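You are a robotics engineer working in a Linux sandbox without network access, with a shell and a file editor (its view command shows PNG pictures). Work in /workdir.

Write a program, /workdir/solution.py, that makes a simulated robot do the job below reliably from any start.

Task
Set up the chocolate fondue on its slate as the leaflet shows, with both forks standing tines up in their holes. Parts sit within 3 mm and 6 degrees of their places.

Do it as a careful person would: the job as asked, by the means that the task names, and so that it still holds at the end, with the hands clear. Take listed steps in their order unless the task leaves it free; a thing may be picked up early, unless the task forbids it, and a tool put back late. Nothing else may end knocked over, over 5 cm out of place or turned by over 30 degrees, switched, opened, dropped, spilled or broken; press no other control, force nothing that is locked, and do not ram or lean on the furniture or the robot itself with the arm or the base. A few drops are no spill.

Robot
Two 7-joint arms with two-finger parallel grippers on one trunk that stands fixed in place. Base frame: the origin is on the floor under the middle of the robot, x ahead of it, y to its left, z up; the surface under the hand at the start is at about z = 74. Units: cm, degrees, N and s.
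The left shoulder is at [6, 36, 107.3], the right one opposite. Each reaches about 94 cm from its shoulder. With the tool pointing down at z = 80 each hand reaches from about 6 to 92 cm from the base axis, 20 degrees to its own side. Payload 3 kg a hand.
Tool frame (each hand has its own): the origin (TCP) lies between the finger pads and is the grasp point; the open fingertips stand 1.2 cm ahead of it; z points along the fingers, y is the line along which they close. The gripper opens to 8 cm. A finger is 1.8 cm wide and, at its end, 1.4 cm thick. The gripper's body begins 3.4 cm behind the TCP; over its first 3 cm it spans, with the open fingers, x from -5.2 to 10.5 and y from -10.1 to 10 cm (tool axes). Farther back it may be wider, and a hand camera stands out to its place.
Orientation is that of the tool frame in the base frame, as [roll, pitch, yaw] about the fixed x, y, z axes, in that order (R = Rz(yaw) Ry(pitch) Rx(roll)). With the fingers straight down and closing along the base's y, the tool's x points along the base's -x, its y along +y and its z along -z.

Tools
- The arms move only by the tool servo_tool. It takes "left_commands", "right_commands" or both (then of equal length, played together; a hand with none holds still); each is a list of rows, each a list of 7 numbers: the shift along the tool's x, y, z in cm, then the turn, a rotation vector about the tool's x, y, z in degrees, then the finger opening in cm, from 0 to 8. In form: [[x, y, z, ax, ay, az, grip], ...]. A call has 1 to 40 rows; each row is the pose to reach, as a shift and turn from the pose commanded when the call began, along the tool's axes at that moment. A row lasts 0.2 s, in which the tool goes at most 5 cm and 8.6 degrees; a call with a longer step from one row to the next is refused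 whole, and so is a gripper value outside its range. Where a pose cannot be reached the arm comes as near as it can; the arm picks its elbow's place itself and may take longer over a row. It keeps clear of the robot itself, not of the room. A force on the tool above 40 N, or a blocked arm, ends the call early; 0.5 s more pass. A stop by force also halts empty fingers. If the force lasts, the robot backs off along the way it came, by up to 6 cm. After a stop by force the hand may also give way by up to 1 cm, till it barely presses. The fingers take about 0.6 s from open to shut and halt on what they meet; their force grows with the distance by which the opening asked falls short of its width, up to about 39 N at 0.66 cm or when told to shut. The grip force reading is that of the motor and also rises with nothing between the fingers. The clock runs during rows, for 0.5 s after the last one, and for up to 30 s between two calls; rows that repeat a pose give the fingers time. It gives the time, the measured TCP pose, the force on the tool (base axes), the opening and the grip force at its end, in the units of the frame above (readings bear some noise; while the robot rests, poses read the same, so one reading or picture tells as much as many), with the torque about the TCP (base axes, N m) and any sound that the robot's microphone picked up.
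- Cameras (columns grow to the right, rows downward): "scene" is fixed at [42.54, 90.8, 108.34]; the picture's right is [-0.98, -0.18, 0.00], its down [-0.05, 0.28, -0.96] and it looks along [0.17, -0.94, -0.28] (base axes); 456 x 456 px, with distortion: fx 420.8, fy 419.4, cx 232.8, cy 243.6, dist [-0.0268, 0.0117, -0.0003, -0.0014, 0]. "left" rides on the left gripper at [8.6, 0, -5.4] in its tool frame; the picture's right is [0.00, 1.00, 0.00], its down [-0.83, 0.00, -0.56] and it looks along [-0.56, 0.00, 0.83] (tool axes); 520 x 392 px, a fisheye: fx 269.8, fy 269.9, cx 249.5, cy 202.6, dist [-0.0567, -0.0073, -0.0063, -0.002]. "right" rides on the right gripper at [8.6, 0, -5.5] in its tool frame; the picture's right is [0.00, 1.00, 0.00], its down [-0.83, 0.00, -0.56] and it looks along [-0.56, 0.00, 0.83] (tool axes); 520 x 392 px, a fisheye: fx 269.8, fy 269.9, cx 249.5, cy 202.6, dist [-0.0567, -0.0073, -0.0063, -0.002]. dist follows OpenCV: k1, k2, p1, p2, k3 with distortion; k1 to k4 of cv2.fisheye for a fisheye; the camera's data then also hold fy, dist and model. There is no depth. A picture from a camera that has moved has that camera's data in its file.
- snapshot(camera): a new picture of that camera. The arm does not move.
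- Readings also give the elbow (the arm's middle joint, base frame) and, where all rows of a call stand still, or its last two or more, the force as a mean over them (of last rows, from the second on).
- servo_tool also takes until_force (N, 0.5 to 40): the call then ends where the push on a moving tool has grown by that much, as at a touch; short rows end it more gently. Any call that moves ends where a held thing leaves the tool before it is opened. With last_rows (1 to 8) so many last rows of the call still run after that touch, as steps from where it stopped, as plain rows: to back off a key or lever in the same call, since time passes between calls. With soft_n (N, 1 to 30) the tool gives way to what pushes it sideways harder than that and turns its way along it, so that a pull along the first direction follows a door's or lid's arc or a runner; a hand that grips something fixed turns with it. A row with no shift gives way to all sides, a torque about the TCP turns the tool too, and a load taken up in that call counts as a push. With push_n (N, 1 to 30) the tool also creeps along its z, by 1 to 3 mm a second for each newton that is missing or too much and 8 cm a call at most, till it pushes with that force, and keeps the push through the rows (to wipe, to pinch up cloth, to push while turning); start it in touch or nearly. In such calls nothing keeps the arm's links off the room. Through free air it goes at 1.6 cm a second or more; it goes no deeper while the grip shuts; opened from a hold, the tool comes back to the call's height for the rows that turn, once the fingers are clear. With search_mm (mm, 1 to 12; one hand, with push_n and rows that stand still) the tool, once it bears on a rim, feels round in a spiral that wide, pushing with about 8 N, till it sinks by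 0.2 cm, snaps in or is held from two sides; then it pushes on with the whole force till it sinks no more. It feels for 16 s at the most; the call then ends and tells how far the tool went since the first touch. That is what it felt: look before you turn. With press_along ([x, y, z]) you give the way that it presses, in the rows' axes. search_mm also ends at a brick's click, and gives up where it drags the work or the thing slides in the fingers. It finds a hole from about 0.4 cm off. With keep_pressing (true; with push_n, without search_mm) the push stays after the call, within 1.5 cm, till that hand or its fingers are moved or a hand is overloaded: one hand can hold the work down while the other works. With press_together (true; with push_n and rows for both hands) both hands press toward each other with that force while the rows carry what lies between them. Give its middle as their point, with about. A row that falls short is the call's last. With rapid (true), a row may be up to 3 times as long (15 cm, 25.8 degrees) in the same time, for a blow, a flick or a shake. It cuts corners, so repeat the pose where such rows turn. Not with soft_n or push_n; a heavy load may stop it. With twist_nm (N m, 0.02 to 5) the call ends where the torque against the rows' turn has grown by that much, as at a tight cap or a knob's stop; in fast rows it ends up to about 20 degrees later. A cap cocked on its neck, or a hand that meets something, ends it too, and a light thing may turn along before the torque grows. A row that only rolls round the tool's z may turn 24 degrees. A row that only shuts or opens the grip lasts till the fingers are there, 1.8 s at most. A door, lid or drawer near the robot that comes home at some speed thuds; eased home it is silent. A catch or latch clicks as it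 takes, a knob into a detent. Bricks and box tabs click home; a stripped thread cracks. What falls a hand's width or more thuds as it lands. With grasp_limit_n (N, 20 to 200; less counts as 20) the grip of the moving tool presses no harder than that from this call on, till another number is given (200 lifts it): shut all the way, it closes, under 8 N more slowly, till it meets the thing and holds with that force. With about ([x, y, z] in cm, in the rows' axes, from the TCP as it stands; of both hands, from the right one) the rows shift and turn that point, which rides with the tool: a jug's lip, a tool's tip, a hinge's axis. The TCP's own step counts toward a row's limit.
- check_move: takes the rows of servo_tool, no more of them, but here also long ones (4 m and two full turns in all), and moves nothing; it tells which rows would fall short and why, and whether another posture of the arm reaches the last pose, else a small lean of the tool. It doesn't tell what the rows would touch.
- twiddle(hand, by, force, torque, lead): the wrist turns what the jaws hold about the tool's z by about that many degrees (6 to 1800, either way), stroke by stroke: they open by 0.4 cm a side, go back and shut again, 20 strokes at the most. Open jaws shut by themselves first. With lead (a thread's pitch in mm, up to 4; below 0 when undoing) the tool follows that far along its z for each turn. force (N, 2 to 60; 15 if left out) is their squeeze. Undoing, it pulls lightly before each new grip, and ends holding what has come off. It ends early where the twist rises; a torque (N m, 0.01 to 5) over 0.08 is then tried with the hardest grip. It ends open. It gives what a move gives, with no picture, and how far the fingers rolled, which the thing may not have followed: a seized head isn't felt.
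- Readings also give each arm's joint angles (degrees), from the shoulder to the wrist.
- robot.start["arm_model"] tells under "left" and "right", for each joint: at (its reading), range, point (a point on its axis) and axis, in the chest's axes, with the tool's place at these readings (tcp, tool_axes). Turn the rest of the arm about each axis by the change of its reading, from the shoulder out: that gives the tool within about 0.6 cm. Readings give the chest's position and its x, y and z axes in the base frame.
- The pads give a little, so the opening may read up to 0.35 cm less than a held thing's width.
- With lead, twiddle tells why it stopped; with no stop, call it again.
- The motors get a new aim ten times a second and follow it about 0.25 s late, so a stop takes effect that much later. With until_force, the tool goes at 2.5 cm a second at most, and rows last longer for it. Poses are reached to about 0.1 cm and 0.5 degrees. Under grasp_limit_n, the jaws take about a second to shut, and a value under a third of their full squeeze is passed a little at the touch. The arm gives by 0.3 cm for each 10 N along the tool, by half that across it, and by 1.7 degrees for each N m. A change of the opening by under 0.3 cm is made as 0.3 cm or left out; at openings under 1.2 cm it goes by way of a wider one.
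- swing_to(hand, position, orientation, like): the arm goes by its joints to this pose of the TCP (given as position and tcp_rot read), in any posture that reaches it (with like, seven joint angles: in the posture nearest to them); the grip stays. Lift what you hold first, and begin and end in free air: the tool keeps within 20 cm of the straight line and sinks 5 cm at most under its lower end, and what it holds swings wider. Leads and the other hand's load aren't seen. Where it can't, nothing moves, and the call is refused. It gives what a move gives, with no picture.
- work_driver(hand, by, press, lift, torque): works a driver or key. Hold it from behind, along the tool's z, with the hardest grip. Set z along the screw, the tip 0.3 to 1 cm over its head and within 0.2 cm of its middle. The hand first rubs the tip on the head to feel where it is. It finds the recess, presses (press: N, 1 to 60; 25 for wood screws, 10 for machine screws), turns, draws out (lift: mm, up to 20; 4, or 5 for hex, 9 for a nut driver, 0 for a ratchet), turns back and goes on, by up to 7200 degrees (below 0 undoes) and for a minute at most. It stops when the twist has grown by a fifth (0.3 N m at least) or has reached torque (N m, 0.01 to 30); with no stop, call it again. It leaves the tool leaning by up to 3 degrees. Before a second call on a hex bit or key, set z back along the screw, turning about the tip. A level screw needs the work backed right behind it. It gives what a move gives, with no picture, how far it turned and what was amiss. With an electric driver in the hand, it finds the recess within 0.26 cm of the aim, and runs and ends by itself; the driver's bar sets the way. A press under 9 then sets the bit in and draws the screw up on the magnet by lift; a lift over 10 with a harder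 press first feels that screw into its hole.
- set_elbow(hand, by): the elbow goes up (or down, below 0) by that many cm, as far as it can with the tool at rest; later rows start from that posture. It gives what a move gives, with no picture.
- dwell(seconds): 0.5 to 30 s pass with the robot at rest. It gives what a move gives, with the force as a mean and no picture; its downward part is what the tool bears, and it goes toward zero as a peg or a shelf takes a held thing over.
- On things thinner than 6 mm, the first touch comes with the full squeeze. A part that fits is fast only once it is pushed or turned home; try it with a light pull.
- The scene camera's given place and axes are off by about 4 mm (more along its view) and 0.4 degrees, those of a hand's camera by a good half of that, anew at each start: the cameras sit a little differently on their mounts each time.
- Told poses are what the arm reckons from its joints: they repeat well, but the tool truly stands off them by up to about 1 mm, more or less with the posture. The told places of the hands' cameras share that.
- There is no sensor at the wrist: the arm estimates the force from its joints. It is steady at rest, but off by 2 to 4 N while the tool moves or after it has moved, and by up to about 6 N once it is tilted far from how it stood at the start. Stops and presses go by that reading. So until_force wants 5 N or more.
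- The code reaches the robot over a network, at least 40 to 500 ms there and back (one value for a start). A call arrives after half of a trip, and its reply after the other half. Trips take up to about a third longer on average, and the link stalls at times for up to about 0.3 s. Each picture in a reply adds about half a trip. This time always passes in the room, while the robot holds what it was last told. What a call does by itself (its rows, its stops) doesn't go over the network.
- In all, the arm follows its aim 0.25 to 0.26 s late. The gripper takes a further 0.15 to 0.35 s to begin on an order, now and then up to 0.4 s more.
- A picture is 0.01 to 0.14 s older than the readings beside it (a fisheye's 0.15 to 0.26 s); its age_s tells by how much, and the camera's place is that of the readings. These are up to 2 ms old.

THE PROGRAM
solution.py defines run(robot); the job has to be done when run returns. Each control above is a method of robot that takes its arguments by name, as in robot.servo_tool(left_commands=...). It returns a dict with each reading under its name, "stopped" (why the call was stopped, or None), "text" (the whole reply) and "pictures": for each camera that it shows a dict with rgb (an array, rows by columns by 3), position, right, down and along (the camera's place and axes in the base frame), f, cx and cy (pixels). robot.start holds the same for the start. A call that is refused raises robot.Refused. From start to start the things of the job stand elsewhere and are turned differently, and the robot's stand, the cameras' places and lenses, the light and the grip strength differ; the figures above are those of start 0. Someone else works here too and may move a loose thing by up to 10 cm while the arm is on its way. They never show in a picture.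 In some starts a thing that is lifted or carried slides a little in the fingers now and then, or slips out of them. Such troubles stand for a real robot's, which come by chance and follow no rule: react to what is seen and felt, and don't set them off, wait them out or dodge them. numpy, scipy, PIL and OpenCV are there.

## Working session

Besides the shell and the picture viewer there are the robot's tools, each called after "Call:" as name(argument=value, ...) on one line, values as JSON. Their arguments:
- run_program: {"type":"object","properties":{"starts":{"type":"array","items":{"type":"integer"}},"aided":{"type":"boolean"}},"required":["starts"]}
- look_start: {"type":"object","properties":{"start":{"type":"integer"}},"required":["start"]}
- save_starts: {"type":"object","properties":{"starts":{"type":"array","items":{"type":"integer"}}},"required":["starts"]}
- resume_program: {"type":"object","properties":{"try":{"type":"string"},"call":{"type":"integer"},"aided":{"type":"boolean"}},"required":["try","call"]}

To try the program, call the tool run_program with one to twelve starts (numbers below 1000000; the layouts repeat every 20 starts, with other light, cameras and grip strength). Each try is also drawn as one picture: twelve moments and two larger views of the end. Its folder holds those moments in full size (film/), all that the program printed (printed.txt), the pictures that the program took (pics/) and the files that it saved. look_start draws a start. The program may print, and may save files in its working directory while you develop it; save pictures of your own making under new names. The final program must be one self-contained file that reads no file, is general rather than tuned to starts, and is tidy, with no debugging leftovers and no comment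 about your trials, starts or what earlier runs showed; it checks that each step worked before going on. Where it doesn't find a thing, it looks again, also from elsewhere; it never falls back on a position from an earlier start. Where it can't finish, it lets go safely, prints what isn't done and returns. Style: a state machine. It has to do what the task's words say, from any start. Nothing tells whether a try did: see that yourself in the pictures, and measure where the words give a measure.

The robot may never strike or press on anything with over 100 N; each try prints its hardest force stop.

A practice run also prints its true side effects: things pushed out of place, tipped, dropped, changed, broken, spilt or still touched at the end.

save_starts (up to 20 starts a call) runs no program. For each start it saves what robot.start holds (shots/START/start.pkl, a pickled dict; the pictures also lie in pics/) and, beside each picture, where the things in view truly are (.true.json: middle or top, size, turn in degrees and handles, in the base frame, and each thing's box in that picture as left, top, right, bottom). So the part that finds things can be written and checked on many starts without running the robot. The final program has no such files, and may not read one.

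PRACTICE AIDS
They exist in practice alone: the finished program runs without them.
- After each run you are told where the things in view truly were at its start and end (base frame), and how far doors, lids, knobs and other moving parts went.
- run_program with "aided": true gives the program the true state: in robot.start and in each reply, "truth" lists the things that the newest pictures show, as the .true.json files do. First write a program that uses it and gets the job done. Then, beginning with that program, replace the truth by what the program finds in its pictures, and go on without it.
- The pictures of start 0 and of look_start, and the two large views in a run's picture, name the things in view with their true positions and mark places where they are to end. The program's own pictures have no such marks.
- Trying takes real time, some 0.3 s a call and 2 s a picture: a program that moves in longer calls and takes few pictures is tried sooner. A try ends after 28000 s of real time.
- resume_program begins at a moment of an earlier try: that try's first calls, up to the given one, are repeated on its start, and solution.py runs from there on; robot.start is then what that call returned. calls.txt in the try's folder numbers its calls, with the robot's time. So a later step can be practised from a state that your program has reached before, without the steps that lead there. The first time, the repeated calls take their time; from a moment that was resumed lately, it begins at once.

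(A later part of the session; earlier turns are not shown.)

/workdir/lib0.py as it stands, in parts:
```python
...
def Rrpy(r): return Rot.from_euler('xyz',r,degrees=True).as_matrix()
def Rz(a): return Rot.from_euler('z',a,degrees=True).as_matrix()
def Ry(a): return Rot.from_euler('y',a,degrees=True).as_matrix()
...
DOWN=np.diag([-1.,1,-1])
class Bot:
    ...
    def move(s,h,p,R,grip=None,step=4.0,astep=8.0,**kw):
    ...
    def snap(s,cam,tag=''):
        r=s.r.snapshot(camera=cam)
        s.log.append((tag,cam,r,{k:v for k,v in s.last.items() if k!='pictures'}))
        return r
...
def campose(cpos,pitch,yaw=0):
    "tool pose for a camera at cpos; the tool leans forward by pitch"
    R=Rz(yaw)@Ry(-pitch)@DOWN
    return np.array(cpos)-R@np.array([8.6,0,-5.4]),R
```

View /workdir/tmp/a.png

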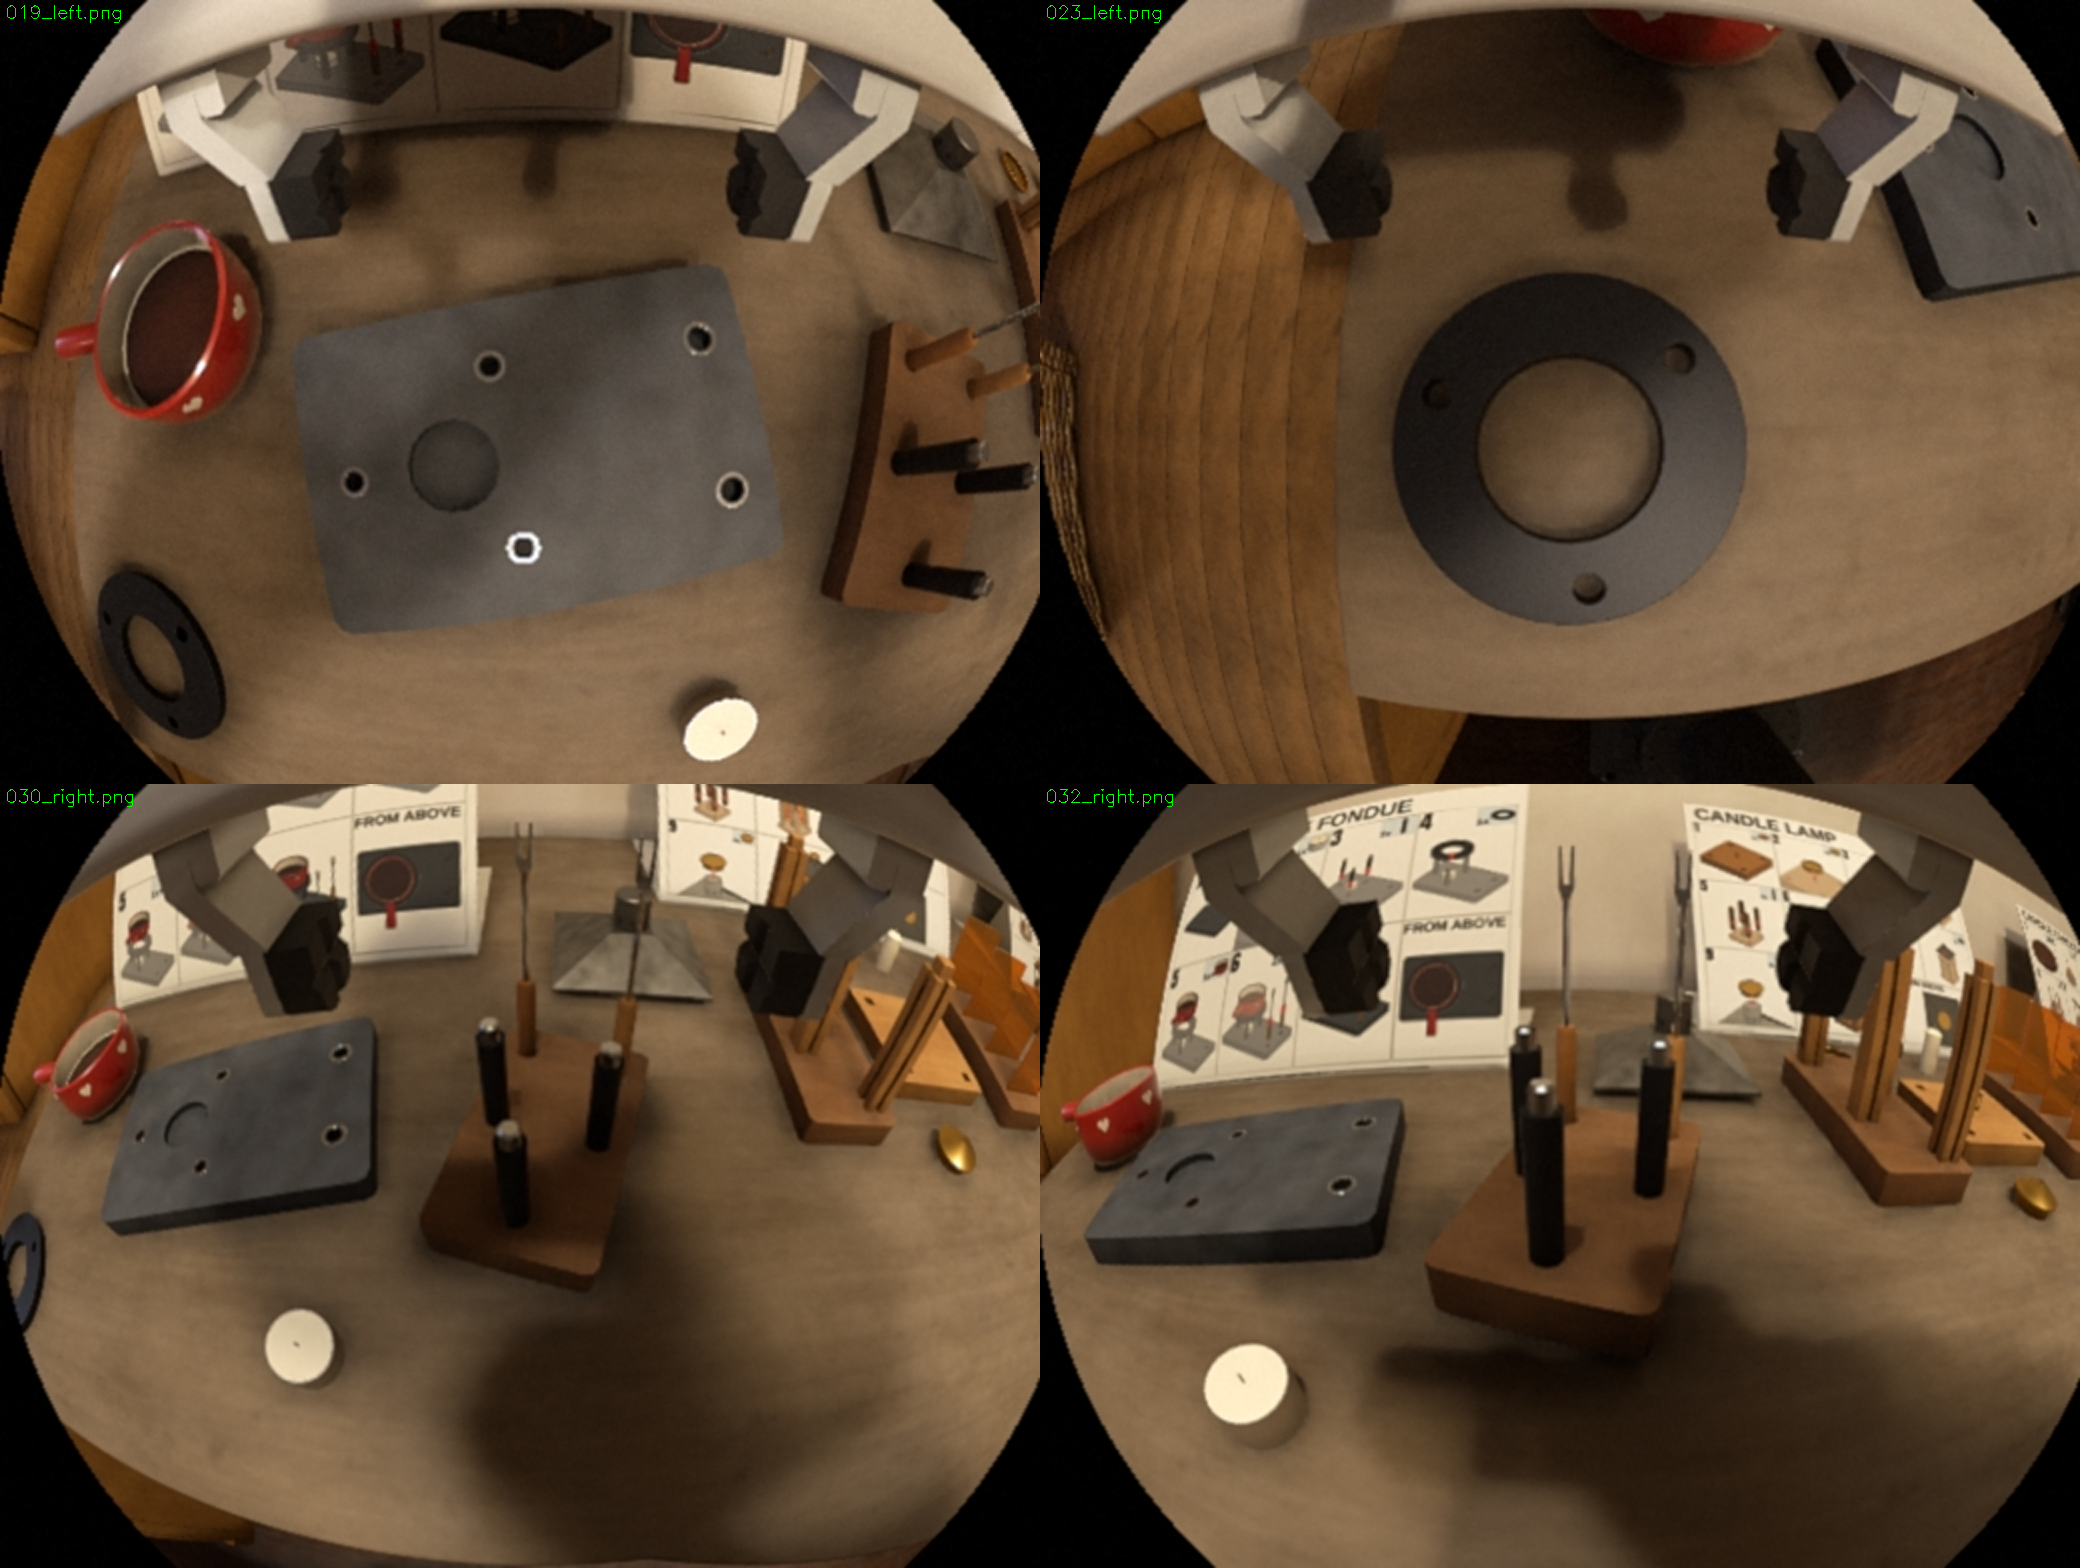

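View /workdir/tmp/b.png

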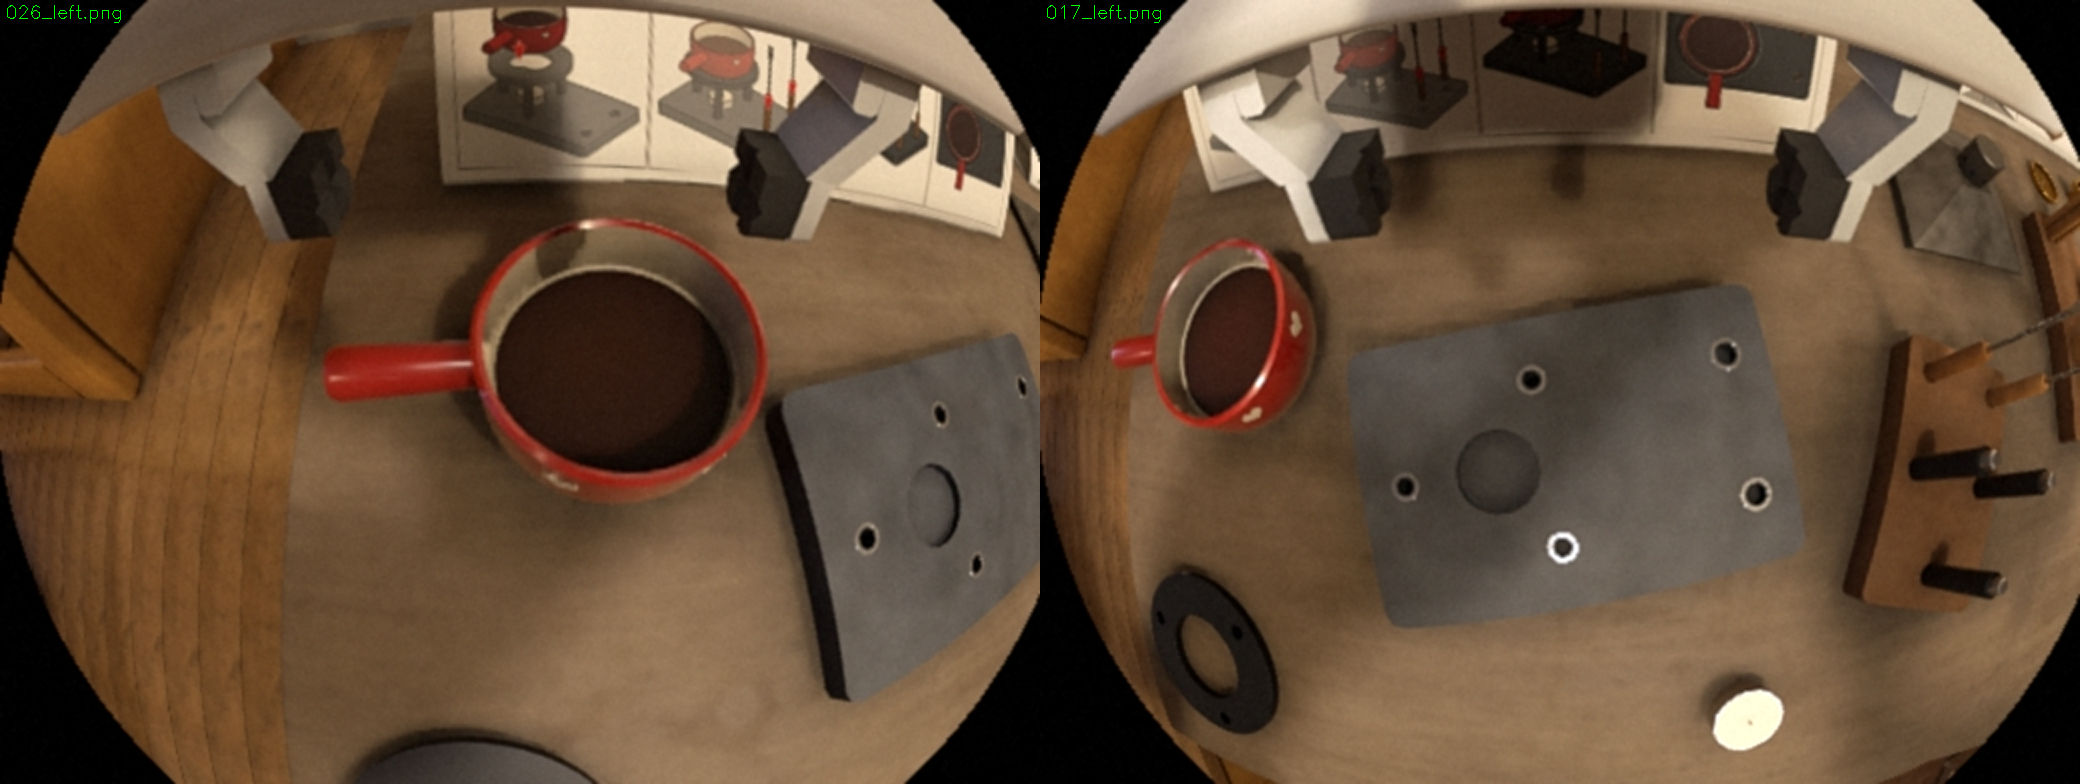

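```bash
cd /workdir; cat > cam.py <<'E'
import numpy as np, cv2, json, pickle
class Cam:
    def __init__(s,p):
        s.p=np.array(p['position'],float); s.R=np.array([p['right'],p['down'],p['along']],float).T
        s.f=np.array([p['f'],p['fy']]); s.c=np.array([p['cx'],p['cy']]); s.k=np.array(p['dist']); s.fish=p['model']=='fisheye'; s.rgb=p.get('rgb')
    def project(s,P):
        q=(np.asarray(P,float)-s.p)@s.R
        r=np.hypot(q[...,0],q[...,1])+1e-9
        if s.fish:
            t=np.arctan2(r,q[...,2]); t2=t*t
            d=t*(1+t2*(s.k[0]+t2*(s.k[1]+t2*(s.k[2]+t2*s.k[3]))))
            return q[...,:2]*(d/r)[...,None]*s.f+s.c
        x,y=q[...,0]/q[...,2],q[...,1]/q[...,2]; r2=x*x+y*y; k=s.k
        g=1+r2*(k[0]+r2*(k[1]+r2*k[4]))
        return np.stack([x*g+2*k[2]*x*y+k[3]*(r2+2*x*x),y*g+k[2]*(r2+2*y*y)+2*k[3]*x*y],-1)*s.f+s.c
    def ray(s,uv):
        m=(np.asarray(uv,float)-s.c)/s.f
        d=np.linalg.norm(m,axis=-1)+1e-9; t=d.copy()
        for _ in range(12):
            t2=t*t; t=d/(1+t2*(s.k[0]+t2*(s.k[1]+t2*(s.k[2]+t2*s.k[3]))))
        return np.concatenate([m*(np.sin(t)/d)[...,None],np.cos(t)[...,None]],-1)@s.R.T
    def onz(s,uv,z):
        r=s.ray(uv); return s.p+r*((z-s.p[2])/r[...,2])[...,None]
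    def warp(s,o,ex,ey,w,h,res):
        a=(np.arange(int(w/res))-(int(w/res)-1)/2)*res; b=(np.arange(int(h/res))-(int(h/res)-1)/2)*res
        P=np.array(o,float)+a[None,:,None]*np.array(ex,float)-b[:,None,None]*np.array(ey,float)
        uv=s.project(P).astype(np.float32)
        return cv2.remap(s.rgb,uv[...,0],uv[...,1],cv2.INTER_CUBIC)
def load(f):
    p=json.load(open(f+'.json')); p['rgb']=cv2.imread(f+'.png')[:,:,::-1].copy(); return Cam(p)
def grid(im,res,step=1,gamma=0.6):
    im=(255*(im/255.)**gamma).astype(np.uint8); h,w=im.shape[:2]
    for k in range(-40,41):
        for j in range(-40,41):
            x=int(round((w-1)/2+k*step/res)); y=int(round((h-1)/2+j*step/res))
            if 0<=x<w and 0<=y<h: cv2.circle(im,(x,y),3 if k%5==0 and j%5==0 else 1,(0,255,0) if k or j else (255,0,255),-1)
    return im
def save(f,im): cv2.imwrite(f,np.ascontiguousarray(im[:,:,::-1]))
def ax(yaw): a=np.radians(yaw); return np.array([np.cos(a),np.sin(a),0]),np.array([-np.sin(a),np.cos(a),0])
E
cat > t1.py <<'E'
from cam import *
D='runs/003_start2/pics/'
a=grid(load(D+'019_left').warp([65,.8,76],*ax(-79),24,16,.025),.025)
b=grid(load(D+'023_left').warp([50.7,24.4,75],*ax(-112),14,16,.025),.025)
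ex,ey=ax(-175)
c=grid(load(D+'026_left').warp([70.3,21.9,79.7],ey,-ex,18,16,.025),.025)
ex,ey=ax(-106)
d=grid(load(D+'032_right').warp([68.2,-21.85,84],ex,[0,0,1],10,16,.025),.025)
e=grid(load(D+'032_right').warp([57.7,-18.8,80],ex,[0,0,1],10,16,.025),.025)
save('tmp/a.png',np.vstack([np.hstack([a,b]),np.hstack([c,d,e])]))
for i in range(20):
    th={}
    for cam in ['scene','left','right']:
        for t in json.load(open(f'shots/{i}/pics/000_{cam}.true.json'))['things']: th[(t['name'],tuple(t['centre']))]=t
    H=[k[1] for k in th if k[0] in('fondue fork','warmer leg')]
    P=[k[1] for k in th if k[0]=='grooved post']
    print(i,sorted(p[:2] for p in P)[:2],[k for k in th if k[0] in('lamp roof','chimney cap')],round(min(np.hypot(h[0]-p[0],h[1]-p[1]) for h in H for p in P),1), set((k[0][-4:],*t['size']) for k,t in th.items() if k[0][-3:] in ('pot','ork','leg','dle')) if i%5==0 else '')
E
python3 t1.py
```

```text
0 [(66.0, -37.4), (71.0, -33.4)] [('lamp roof', (83.5, -22.2, 77.3))] 22.3 {(' pot', 10.0, 15.2, 5.7), ('ndle', 3.8, 3.8, 1.8), ('fork', 1.1, 1.1, 16.2), (' leg', 1.4, 1.4, 7.8)}
1 [(71.0, -42.4), (76.0, -38.4)] [] 16.6 
2 [(66.0, -42.4), (71.0, -38.4)] [] 14.4 
3 [(71.0, -47.4), (76.0, -43.4)] [('chimney cap', (68.3, -56.8, 75.0))] 19.3 
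4 [(66.0, -42.4), (71.0, -38.4)] [] 18.6 
5 [(71.0, -47.4), (76.0, -43.4)] [('chimney cap', (68.3, -56.8, 75.0))] 16.6 {(' pot', 10.0, 15.2, 5.7), ('ndle', 3.8, 3.8, 1.8), ('fork', 1.1, 1.1, 16.2), (' leg', 1.4, 1.4, 7.8)}
6 [(66.0, -42.4), (71.0, -38.4)] [('lamp roof', (83.5, -27.2, 77.3))] 16.9 
7 [(66.0, -42.4), (71.0, -38.4)] [('lamp roof', (83.5, -27.2, 77.3))] 14.8 
8 [(71.0, -37.4), (76.0, -33.4)] [('chimney cap', (68.3, -46.8, 75.0))] 18.5 
9 [(66.0, -42.4), (71.0, -38.4)] [('chimney cap', (63.3, -51.8, 75.0))] 19.6 
10 [(71.0, -47.4), (76.0, -43.4)] [] 26.4 {(' pot', 10.0, 15.2, 5.7), ('ndle', 3.8, 3.8, 1.8), ('fork', 1.1, 1.1, 16.2), (' leg', 1.4, 1.4, 7.8)}
11 [(66.0, -52.4), (71.0, -48.4)] [('chimney cap', (63.3, -61.8, 75.0))] 19.4 
12 [(71.0, -32.4), (76.0, -28.4)] [('chimney cap', (68.3, -41.8, 75.0))] 17.3 
13 [(66.0, -32.4), (71.0, -28.4)] [('lamp roof', (83.5, -17.2, 77.3))] 17.2 
14 [(66.0, -52.4), (71.0, -48.4)] [] 22.9 
15 [(71.0, -47.4), (76.0, -43.4)] [('chimney cap', (68.3, -56.8, 75.0))] 21.4 {(' pot', 10.0, 15.2, 5.7), ('ndle', 3.8, 3.8, 1.8), ('fork', 1.1, 1.1, 16.2), (' leg', 1.4, 1.4, 7.8)}
16 [(71.0, -42.4), (76.0, -38.4)] [('chimney cap', (68.3, -51.8, 75.0))] 19.1 
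17 [(71.0, -47.4), (76.0, -43.4)] [('chimney cap', (68.3, -56.8, 75.0))] 17.6 
18 [(66.0, -52.4), (71.0, -48.4)] [] 20.6 
19 [(71.0, -32.4), (76.0, -28.4)] [('lamp roof', (88.5, -17.2, 77.3))] 16.3 
```

View /workdir/tmp/a.png

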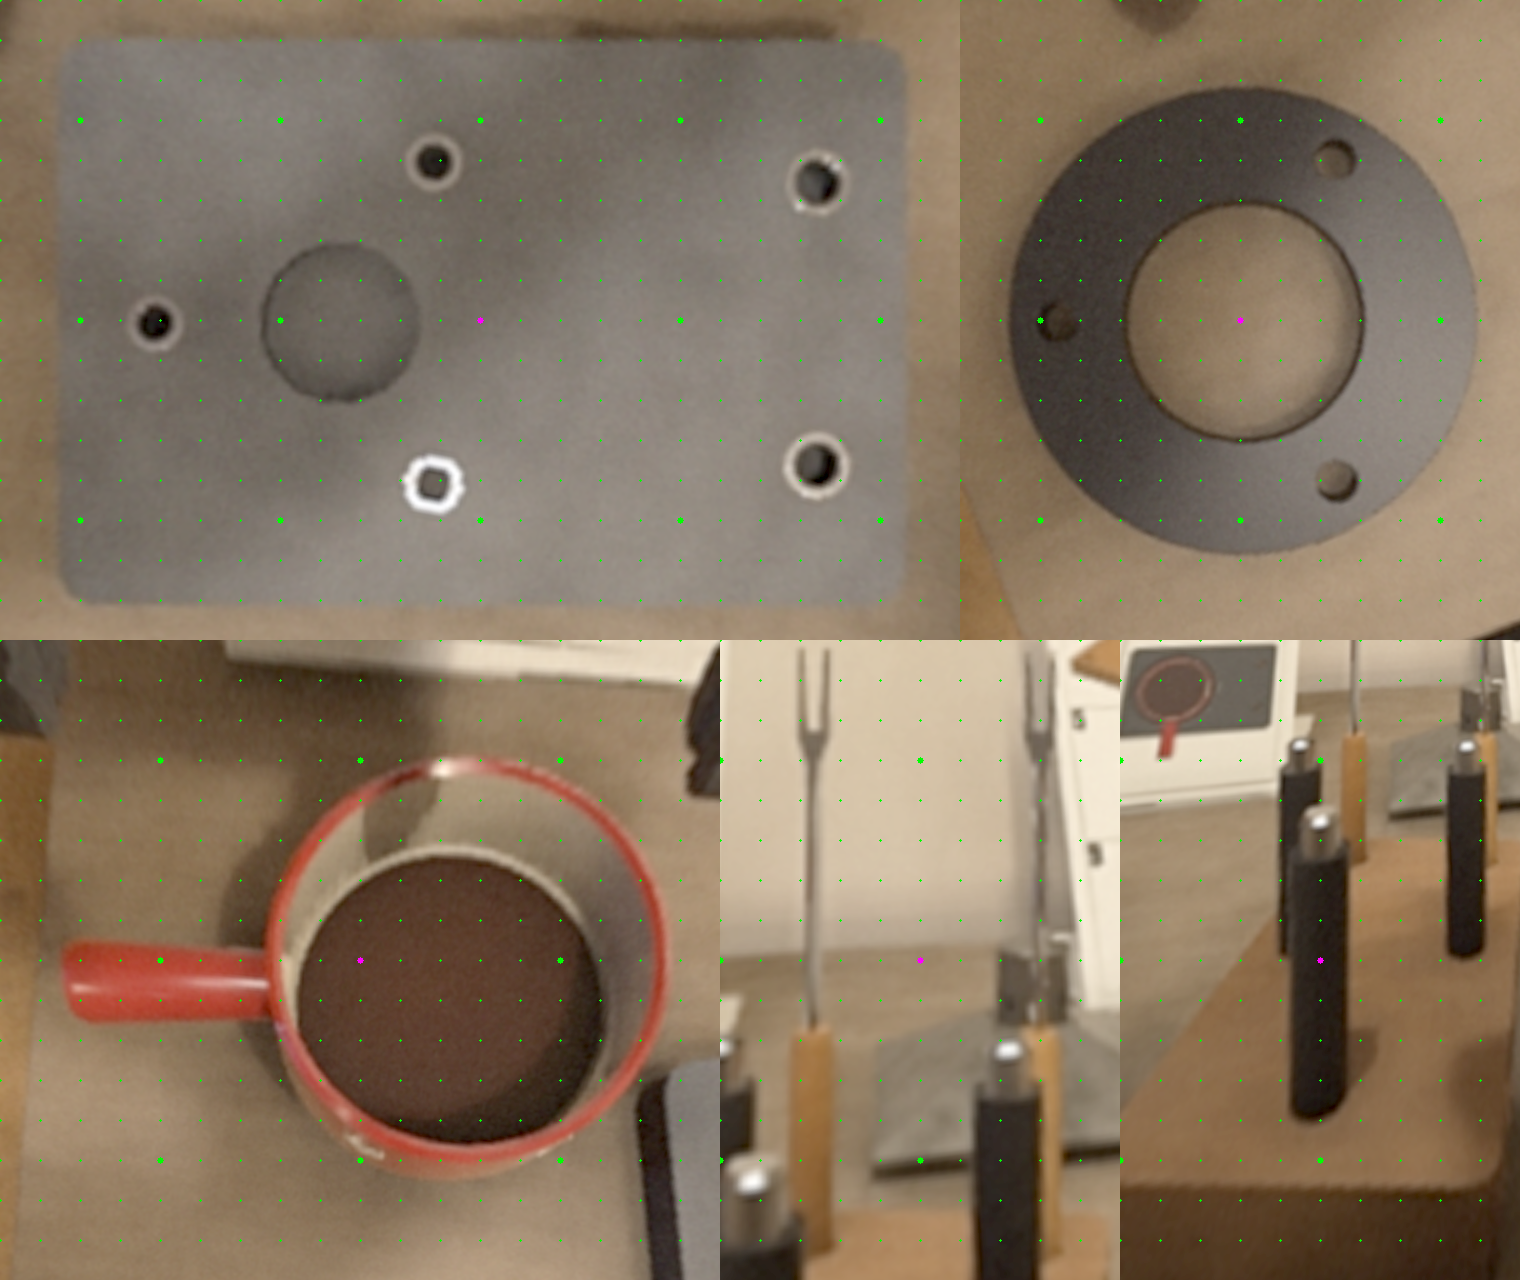

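```bash
cd /workdir; ls; cat > t2.py <<'E'
from cam import *
from lib0 import *
ims=[]
for i,h in [(0,'right'),(2,'right'),(5,'left'),(1,'left')]:
    s=pickle.load(open(f'shots/{i}/start.pkl','rb')); c=Cam(s['pictures']['scene']); p=np.array(s[h+'_position'])
    d=p-c.p; print(np.degrees(np.arctan2(d[1],d[0])))
    ims.append(grid(c.warp(p+[0,0,10],[1,0,0],[0,0,1],26,28,.06),.06,gamma=.8) if i!=1 else grid(c.warp(p+[0,0,10],[0,1,0],[0,0,1],26,28,.06),.06,gamma=.8))
top=np.hstack(ims)
D='runs/003_start2/pics/'
c=load(D+'013_left')
# leaflet plane guess
up=np.array([np.sin(np.radians(30)),0,np.cos(np.radians(30))])
a=c.warp([88.8,-4.2,80.5],ax(-89)[0],up,26*.06*433*4/26/0.06*0.0135,8.0*1.3,.0135)
a=(255*(a/255.)**.6).astype(np.uint8)
a=cv2.resize(a,(top.shape[1],int(a.shape[0]*top.shape[1]/a.shape[1])))
save('tmp/a.png',np.vstack([top,a]))
E
python3 t2.py
```

```text
cam.py
lib0.py
mont.py
pics
runs
shots
solution.py
start0
t1.py
tmp
v.py
-83.7587290449556
-72.81153290877926
74.16622620889449
-48.64292992895498
```

View /workdir/tmp/a.png

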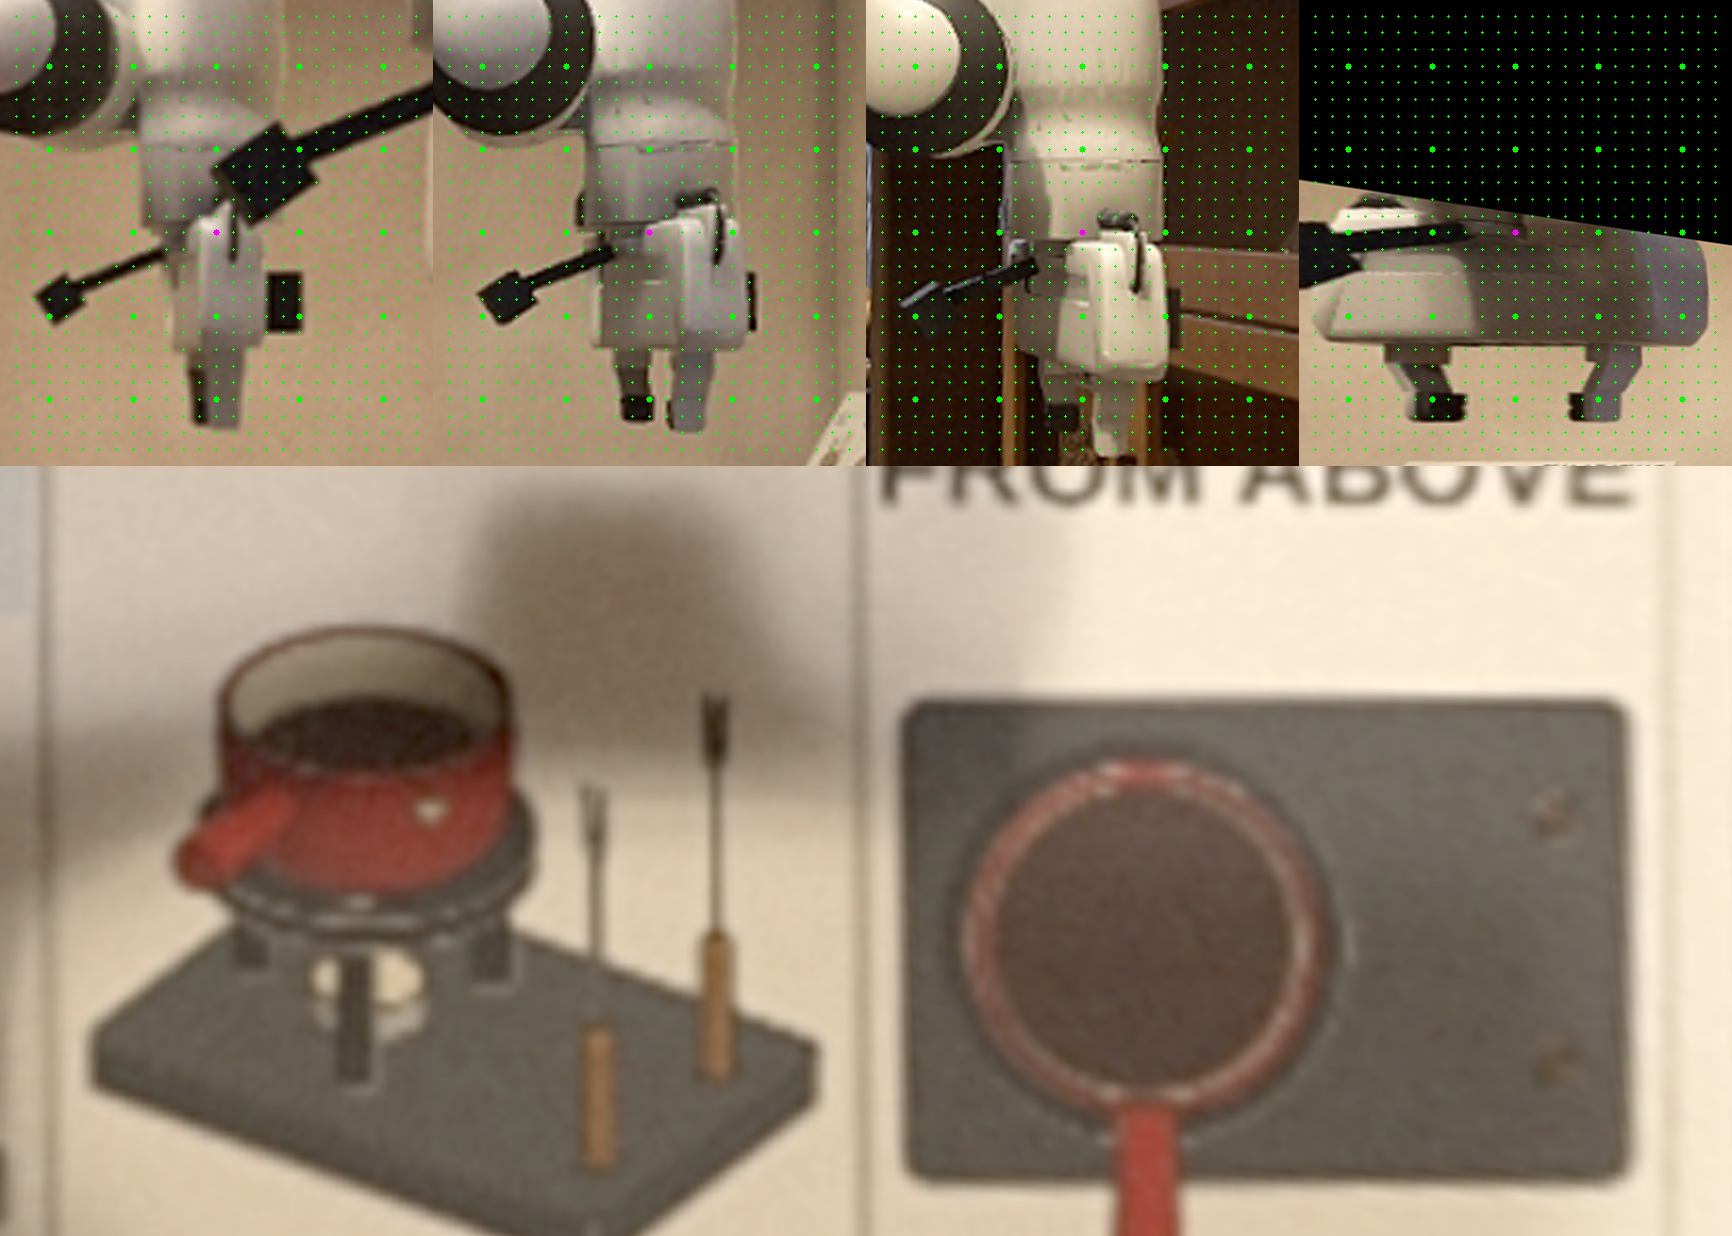

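```bash
cd /workdir; python3 - <<'E'
import pickle,numpy as np
from lib0 import *
np.set_printoptions(precision=3,suppress=True)
for i in range(0,20,3):
    s=pickle.load(open(f'shots/{i}/start.pkl','rb'))
    for h in ['left','right']:
        p=s['pictures'][h]; R=Rrpy(s[h+'_tcp_rot'])
        print(i,h,R.T@(p['position']-s[h+'_position']),R.T@p['along'],R.T@p['right'],p['f'],p['fy'],p['cx'],p['cy'],p['dist'],p['rgb'].shape)
E
cat lib0.py > solution.py; cat >> solution.py <<'E'
def ori(yaw,tilt): return Rz(yaw)@Ry(-tilt)@DOWN
def run(robot):
    b=Bot(robot)
    b.move('right',[45,-35,108],DOWN)
    for y in (-100,-45,20,80):
        b.move('left',[64,2,87],ori(y,0)); b.snap('left','cal')
    b.move('left',[64,2,95],ori(0,0)); b.snap('left','cal')
    b.move('left',[64,2,83],ori(0,0)); b.snap('left','cal')
    # small steps
    for d in ([0.03,0,0],[0.03,0,0],[0.03,0,0],[-0.03,0,0],[-0.03,0,0],[0,0.05,0],[0,0.05,0],[0,-0.05,0],[0,0,0],[0,0,0]):
        p0=np.array(b.last['left_position'])
        b.last=robot.servo_tool(left_commands=[[*d,0,0,0,8]]*3)
        print(d,np.round(DOWN@(np.array(b.last['left_position'])-p0),2),b.last['left_tcp_rot'],b.last['left_contact_force'])
    b.move('left',[70,0,100],ori(0,15))
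    p,R=campose((80,-9.5,87.5),20); b.move('left',[80,-6,95],R); b.move('left',[82.5,-9,89],ori(0,5)); b.snap('left','leaf')
    b.move('left',[60,22,100],ori(0,0))
    b.move('left',[50,8,102],ori(0,0))
    p,R=campose((52,21,80),40); b.move('left',p+[0,0,10],R);b.move('left',p,R); b.snap('left','pot')
    b.move('left',[55,20,102],ori(0,0))
    b.move('left',[55,20,110],ori(-90,0))
    p,R=campose((55,18,106),50,-90); b.move('left',p,R)
    for y in (0,90,-90,180):
        if y==180: b.move('right',[55,-12,100],ori(45,0))
        b.move('right',[55,-12,100],ori(y,0)); b.snap('left','hand')
    b.save()
E
```

```text
0 left [ 8.55  0.06 -5.51] [-0.563 -0.001  0.826] [0.    1.    0.002] 269.8 269.9 249.5 202.6 [-0.057 -0.007 -0.006 -0.002] (392, 520, 3)
0 right [ 8.6   0.1  -5.47] [-0.563 -0.001  0.827] [-0.     1.     0.002] 269.8 269.9 249.5 202.6 [-0.057 -0.007 -0.006 -0.002] (392, 520, 3)
3 left [ 8.531  0.015 -5.465] [-0.559  0.     0.829] [0.001 1.    0.   ] 269.8 269.9 249.5 202.6 [-0.057 -0.007 -0.006 -0.002] (392, 520, 3)
3 right [ 8.54  0.05 -5.45] [-0.56   0.001  0.829] [ 0.     1.    -0.001] 269.8 269.9 249.5 202.6 [-0.057 -0.007 -0.006 -0.002] (392, 520, 3)
6 left [ 8.62  0.02 -5.5 ] [-0.563 -0.001  0.826] [0.    1.    0.001] 269.8 269.9 249.5 202.6 [-0.057 -0.007 -0.006 -0.002] (392, 520, 3)
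6 right [ 8.65 -0.02 -5.45] [-0.563 -0.001  0.827] [0.001 1.    0.001] 269.8 269.9 249.5 202.6 [-0.057 -0.007 -0.006 -0.002] (392, 520, 3)
9 left [ 8.56  0.1  -5.49] [-0.564 -0.001  0.826] [-0.002  1.    -0.   ] 269.8 269.9 249.5 202.6 [-0.057 -0.007 -0.006 -0.002] (392, 520, 3)
9 right [ 8.6    0.035 -5.44 ] [-0.563  0.001  0.826] [-0.001  1.    -0.002] 269.8 269.9 249.5 202.6 [-0.057 -0.007 -0.006 -0.002] (392, 520, 3)
12 left [ 8.6  -0.04 -5.47] [-0.565  0.001  0.826] [-0.001  1.    -0.002] 269.8 269.9 249.5 202.6 [-0.057 -0.007 -0.006 -0.002] (392, 520, 3)
12 right [ 8.59 -0.04 -5.44] [-0.564  0.001  0.826] [-0.001  1.    -0.002] 269.8 269.9 249.5 202.6 [-0.057 -0.007 -0.006 -0.002] (392, 520, 3)
15 left [ 8.64   0.015 -5.48 ] [-0.561  0.002  0.828] [ 0.003  1.    -0.001] 269.8 269.9 249.5 202.6 [-0.057 -0.007 -0.006 -0.002] (392, 520, 3)
15 right [ 8.63 -0.03 -5.45] [-0.561  0.002  0.828] [ 0.002  1.    -0.001] 269.8 269.9 249.5 202.6 [-0.057 -0.007 -0.006 -0.002] (392, 520, 3)
18 left [ 8.62  0.03 -5.48] [-0.562 -0.001  0.827] [-0.001  1.     0.   ] 269.8 269.9 249.5 202.6 [-0.057 -0.007 -0.006 -0.002] (392, 520, 3)
18 right [ 8.62  0.03 -5.45] [-0.562 -0.001  0.827] [-0.001  1.     0.001] 269.8 269.9 249.5 202.6 [-0.057 -0.007 -0.006 -0.002] (392, 520, 3)
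```

Call:
run_program(starts=[2], aided=true)

```text
start 2: the program ran to its end; ended at 86 s after 44 calls; force stops 0; side effects: none; picture: runs/004_start2/film.png
truly, at the start (base frame, cm): fondue slate middle [65.0, 0.8, 75.0], turned -79.0 degrees; warmer leg middle [63.7, -17.6, 79.6], turned -106.0 degrees; warmer leg middle [62.2, -23.0, 79.6], turned -106.0 degrees; warmer leg middle [57.7, -18.8, 79.6], turned -106.0 degrees; fondue fork middle [69.0, -19.2, 83.3], turned -106.0 degrees; fondue fork middle [67.4, -24.5, 83.3], turned -106.0 degrees; warmer candle middle [50.7, -8.4, 74.9], turned 14.0 degrees; warmer ring middle [50.7, 24.4, 74.5], turned -112.0 degrees; fondue pot middle [70.3, 21.9, 76.9], turned -175.0 degrees; fork holder middle [62.9, -20.3, 75.3], turned -106.0 degrees; grooved post middle [66.0, -42.4, 82.1], turned 90.0 degrees; grooved post middle [71.0, -38.4, 82.1], turned 180.0 degrees; fondue leaflet middle [92.8, 6.4, 87.3], turned -89.0 degrees; grooved post middle [76.0, -42.4, 82.1], turned 90.0 degrees; grooved post middle [81.0, -38.4, 82.1], turned 90.0 degrees; post holder middle [73.5, -40.4, 75.2], turned -90.0 degrees
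truly, at the end (base frame, cm): fondue slate middle [65.0, 0.8, 75.0], turned -79.0 degrees; warmer leg middle [63.7, -17.6, 79.6], turned -106.0 degrees; warmer leg middle [62.2, -23.0, 79.6], turned -106.0 degrees; warmer leg middle [57.7, -18.8, 79.6], turned -106.0 degrees; fondue fork middle [69.0, -19.2, 83.3], turned -106.0 degrees; fondue fork middle [67.4, -24.5, 83.3], turned -106.0 degrees; warmer candle middle [50.7, -8.4, 74.9], turned 14.0 degrees; warmer ring middle [50.7, 24.4, 74.5], turned -112.0 degrees; fondue pot middle [70.3, 21.9, 76.9], turned -175.0 degrees; fork holder middle [62.9, -20.3, 75.3], turned -106.0 degrees; grooved post middle [71.0, -38.4, 82.1], turned 180.0 degrees; grooved post middle [66.0, -42.4, 82.1], turned 90.0 degrees; lamp roof middle [83.5, -27.2, 77.3], turned -92.0 degrees; grooved post middle [76.0, -42.4, 82.1], turned 90.0 degrees; grooved post middle [81.0, -38.4, 82.1], turned 90.0 degrees; post holder middle [73.5, -40.4, 75.2], turned -90.0 degrees
 -0.1, -0.4]
[-0.03, 0, 0] [0. 0. 0.] [-180.0, -0.1, 179.8] [0.7, 0.0, -0.3]
[0, 0.05, 0] [0.   0.05 0.  ] [-180.0, -0.1, 179.8] [1.0, -0.3, 0.3]
[0, 0.05, 0] [-0.02  0.03  0.02] [-180.0, -0.1, 179.8] [1.0, -0.4, 0.3]
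[0, -0.05, 0] [ 0.   -0.01  0.  ] [-180.0, -0.1, 179.8] [1.0, -0.4, 0.3]
[0, 0, 0] [0.   0.01 0.  ] [-180.0, -0.1, 179.8] [1.0, -0.3, 0.4]
[0, 0, 0] [0. 0. 0.] [-180.0, -0.1, 179.8] [0.9, -0.4, 0.3]
left t 40.8 err [ 0.01 -0.02 -0.03] [ 0.2 -0.2  0.3] F [-0.4, -1.9, 0.6] w 8.0 stop None q [32.6, 30.3, -2.3, 90.0, -8.8, 47.4, 36.3] []
left t 42.9 err [ 0.06 -0.06  0.07] [ 0.1  0.1 -0.1] F [-1.0, -3.1, 0.3] w 8.0 stop None q [32.9, 60.5, -3.2, 47.0, -9.3, 55.7, 35.8] []
left t 44.4 err [-2.08  2.47  5.04] [ 0.1 12.8 -0.1] F [-0.9, -2.6, 0.7] w 8.0 stop None q [32.3, 70.3, -2.4, 29.9, -7.8, 64.9, 34.1] []
left t 48.4 err [-0.02  0.08  0.04] [-0.   0.1 -0.3] F [0.9, -1.6, -0.8] w 8.0 stop None q [16.2, 6.1, -1.8, 121.8, 0.2, 52.0, 14.0] []
left t 50.7 err [ 0.1  -0.1   0.01] [-0.  -0.2  0.3] F [1.0, -0.1, -0.6] w 8.0 stop None q [25.2, -0.8, 7.2, 127.4, 0.3, 53.5, 32.6] []
left t 53.7 err [-0.02  0.06  0.03] [ 0.2 -0.2 -0.1] F [-1.5, -3.0, 2.0] w 8.0 stop None q [6.8, 15.8, 2.2, 127.0, -109.7, 6.8, 116.3] []
left t 55.7 err [ 0.11 -0.08  0.06] [-0.2  0.2  0.1] F [-2.1, -2.0, 1.5] w 8.0 stop None q [-32.7, 38.9, 44.4, 125.3, -129.0, 29.1, 118.6] []
left t 58.8 err [-0.05 -0.02 -0.07] [0.2 0.1 0.1] F [0.4, -0.9, 0.2] w 8.0 stop None q [-73.4, 26.0, 96.4, 127.6, -30.7, 59.4, 40.6] []
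left t 62.5 err [ 0.04  0.02 -0.01] [-0.3  0.3 -0. ] F [0.8, 0.2, -0.1] w 8.0 stop None q [-70.2, 47.2, 106.2, 118.5, -44.9, 81.7, -38.7] []
left t 65.2 err [-0.1   0.05  0.03] [ 0.1 -0.1 -0. ] F [0.6, -1.7, 1.7] w 8.0 stop None q [-65.8, 74.0, 98.7, 129.8, -43.7, 42.9, -38.7] []
right t 67.9 err [-0.03  0.02  0.01] [ 0.1  0.1 -0.1] F [1.4, 0.8, 0.3] w 8.0 stop None q [13.8, 4.3, 12.5, 124.4, -1.2, 51.2, 27.1] []
right t 72.2 err [ 0.01 -0.01  0.  ] [ 0.3 -0.2  0.4] F [0.5, 0.6, -1.5] w 8.0 stop None q [10.4, 4.7, 15.9, 124.0, -1.7, 51.9, -63.1] []
right t 79.2 err [ 0.05 -0.02  0.  ] [ 0.3 -0.1 -0.4] F [1.0, 0.8, -0.7] w 8.0 stop None q [-53.2, 48.0, 90.9, 120.6, -52.1, 70.5, -208.5] []
right t 81.4 err [-0.05 -0.07 -0.04] [   0.4    0.2 -122.9] F [0.7, 0.8, -0.6] w 8.0 stop None q [-43.1, 98.7, 111.2, 117.7, -88.1, 112.5, -208.7] []
right t 85.4 err [0.02 0.02 0.  ] [0.2 0.1 0. ] F [0.4, 0.8, -0.6] w 8.0 stop None q [-48.8, 77.5, 101.4, 117.8, -73.6, 94.3, -109.1] []
```

```bash
cd /workdir; head -16 runs/004_start2/printed.txt | cut -c1-150; cat > t3.py <<'E'
from cam import *
from lib0 import *
L=pickle.load(open('runs/004_start2/log.pkl','rb'))
ims=[]
for tag,cam,r,last in L:
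    c=Cam(r['pictures'][cam])
    if tag=='hand':
        p=np.array(last['right_position']); R=Rrpy(last['right_tcp_rot'])
        ims.append(grid(c.warp(p+[0,0,9],[1,0,0],[0,0,1],26,24,.065),.065,gamma=.7))
    if tag=='leaf':
        up=np.array([np.sin(np.radians(30)),0,np.cos(np.radians(30))])
        a=c.warp([88.8,-9.2,80.],ax(-89)[0],up,12,7.5,.015); a=(255*(a/255.)**.6).astype(np.uint8)
    if tag=='pot':
        ex,ey=ax(-175); b=grid(c.warp(np.array([70.3,21.9,77])+2.6*ey,ey,[0,0,1],16,10,.02),.02)
save('tmp/a.png',np.vstack([np.hstack(ims),np.hstack([a,b])]))
E
python3 t3.py
```

```text
right t 1.9 err [-0.06  0.04  0.03] [-0.   0.1 -0.1] F [1.1, 0.5, 0.3] w 8.0 stop None q [4.1, -28.4, -2.4, 145.8, -1.3, 62.5, 2.7] []
left t 5.8 err [ 0.    0.07 -0.01] [ 0.   0.2 -0. ] F [0.5, -2.0, -0.8] w 8.0 stop None q [11.5, 37.4, 21.4, 98.3, -17.2, 47.5, -59.4] []
left t 9.1 err [ 0.04 -0.04  0.  ] [0.1 0.  0. ] F [1.4, -1.2, -0.2] w 8.0 stop None q [20.4, 36.0, 11.3, 98.2, -9.2, 46.7, -9.0] []
left t 12.8 err [0.   0.01 0.03] [-0.1 -0.1  0. ] F [1.3, -0.7, -0.2] w 8.0 stop None q [30.6, 35.3, -0.3, 98.5, 0.5, 46.2, 50.0] []
left t 16.3 err [-0.05 -0.01 -0.02] [0.1 0.1 0.2] F [0.3, -0.8, -0.3] w 8.0 stop None q [40.4, 35.9, -11.4, 98.3, 9.0, 46.8, 105.2] []
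left t 20.4 err [-0.01  0.05 -0.03] [-0.1  0.2 -0.2] F [1.4, -0.9, -0.3] w 8.0 stop None q [28.4, 28.4, 2.2, 97.1, -1.4, 54.4, 31.0] []
left t 22.9 err [0.01 0.01 0.04] [ 0.1 -0.1 -0.2] F [0.5, -0.5, -0.2] w 8.0 stop None q [28.6, 39.5, 2.0, 98.0, -1.9, 42.6, 31.3] []
[0.03, 0, 0] [ 0.09 -0.06 -0.02] [-180.0, -0.1, 179.8] [0.8, 0.0, -0.4]
[0.03, 0, 0] [-0.01  0.    0.01] [-180.0, -0.1, 179.8] [0.8, -0.2, -0.3]
[0.03, 0, 0] [0. 0. 0.] [-180.0, -0.1, 179.8] [0.7, -0.1, -0.4]
[-0.03, 0, 0] [0. 0. 0.] [-180.0, -0.1, 179.8] [0.7, -0.1, -0.4]
[-0.03, 0, 0] [0. 0. 0.] [-180.0, -0.1, 179.8] [0.7, 0.0, -0.3]
[0, 0.05, 0] [0.   0.05 0.  ] [-180.0, -0.1, 179.8] [1.0, -0.3, 0.3]
[0, 0.05, 0] [-0.02  0.03  0.02] [-180.0, -0.1, 179.8] [1.0, -0.4, 0.3]
[0, -0.05, 0] [ 0.   -0.01  0.  ] [-180.0, -0.1, 179.8] [1.0, -0.4, 0.3]
[0, 0, 0] [0.   0.01 0.  ] [-180.0, -0.1, 179.8] [1.0, -0.3, 0.4]
```

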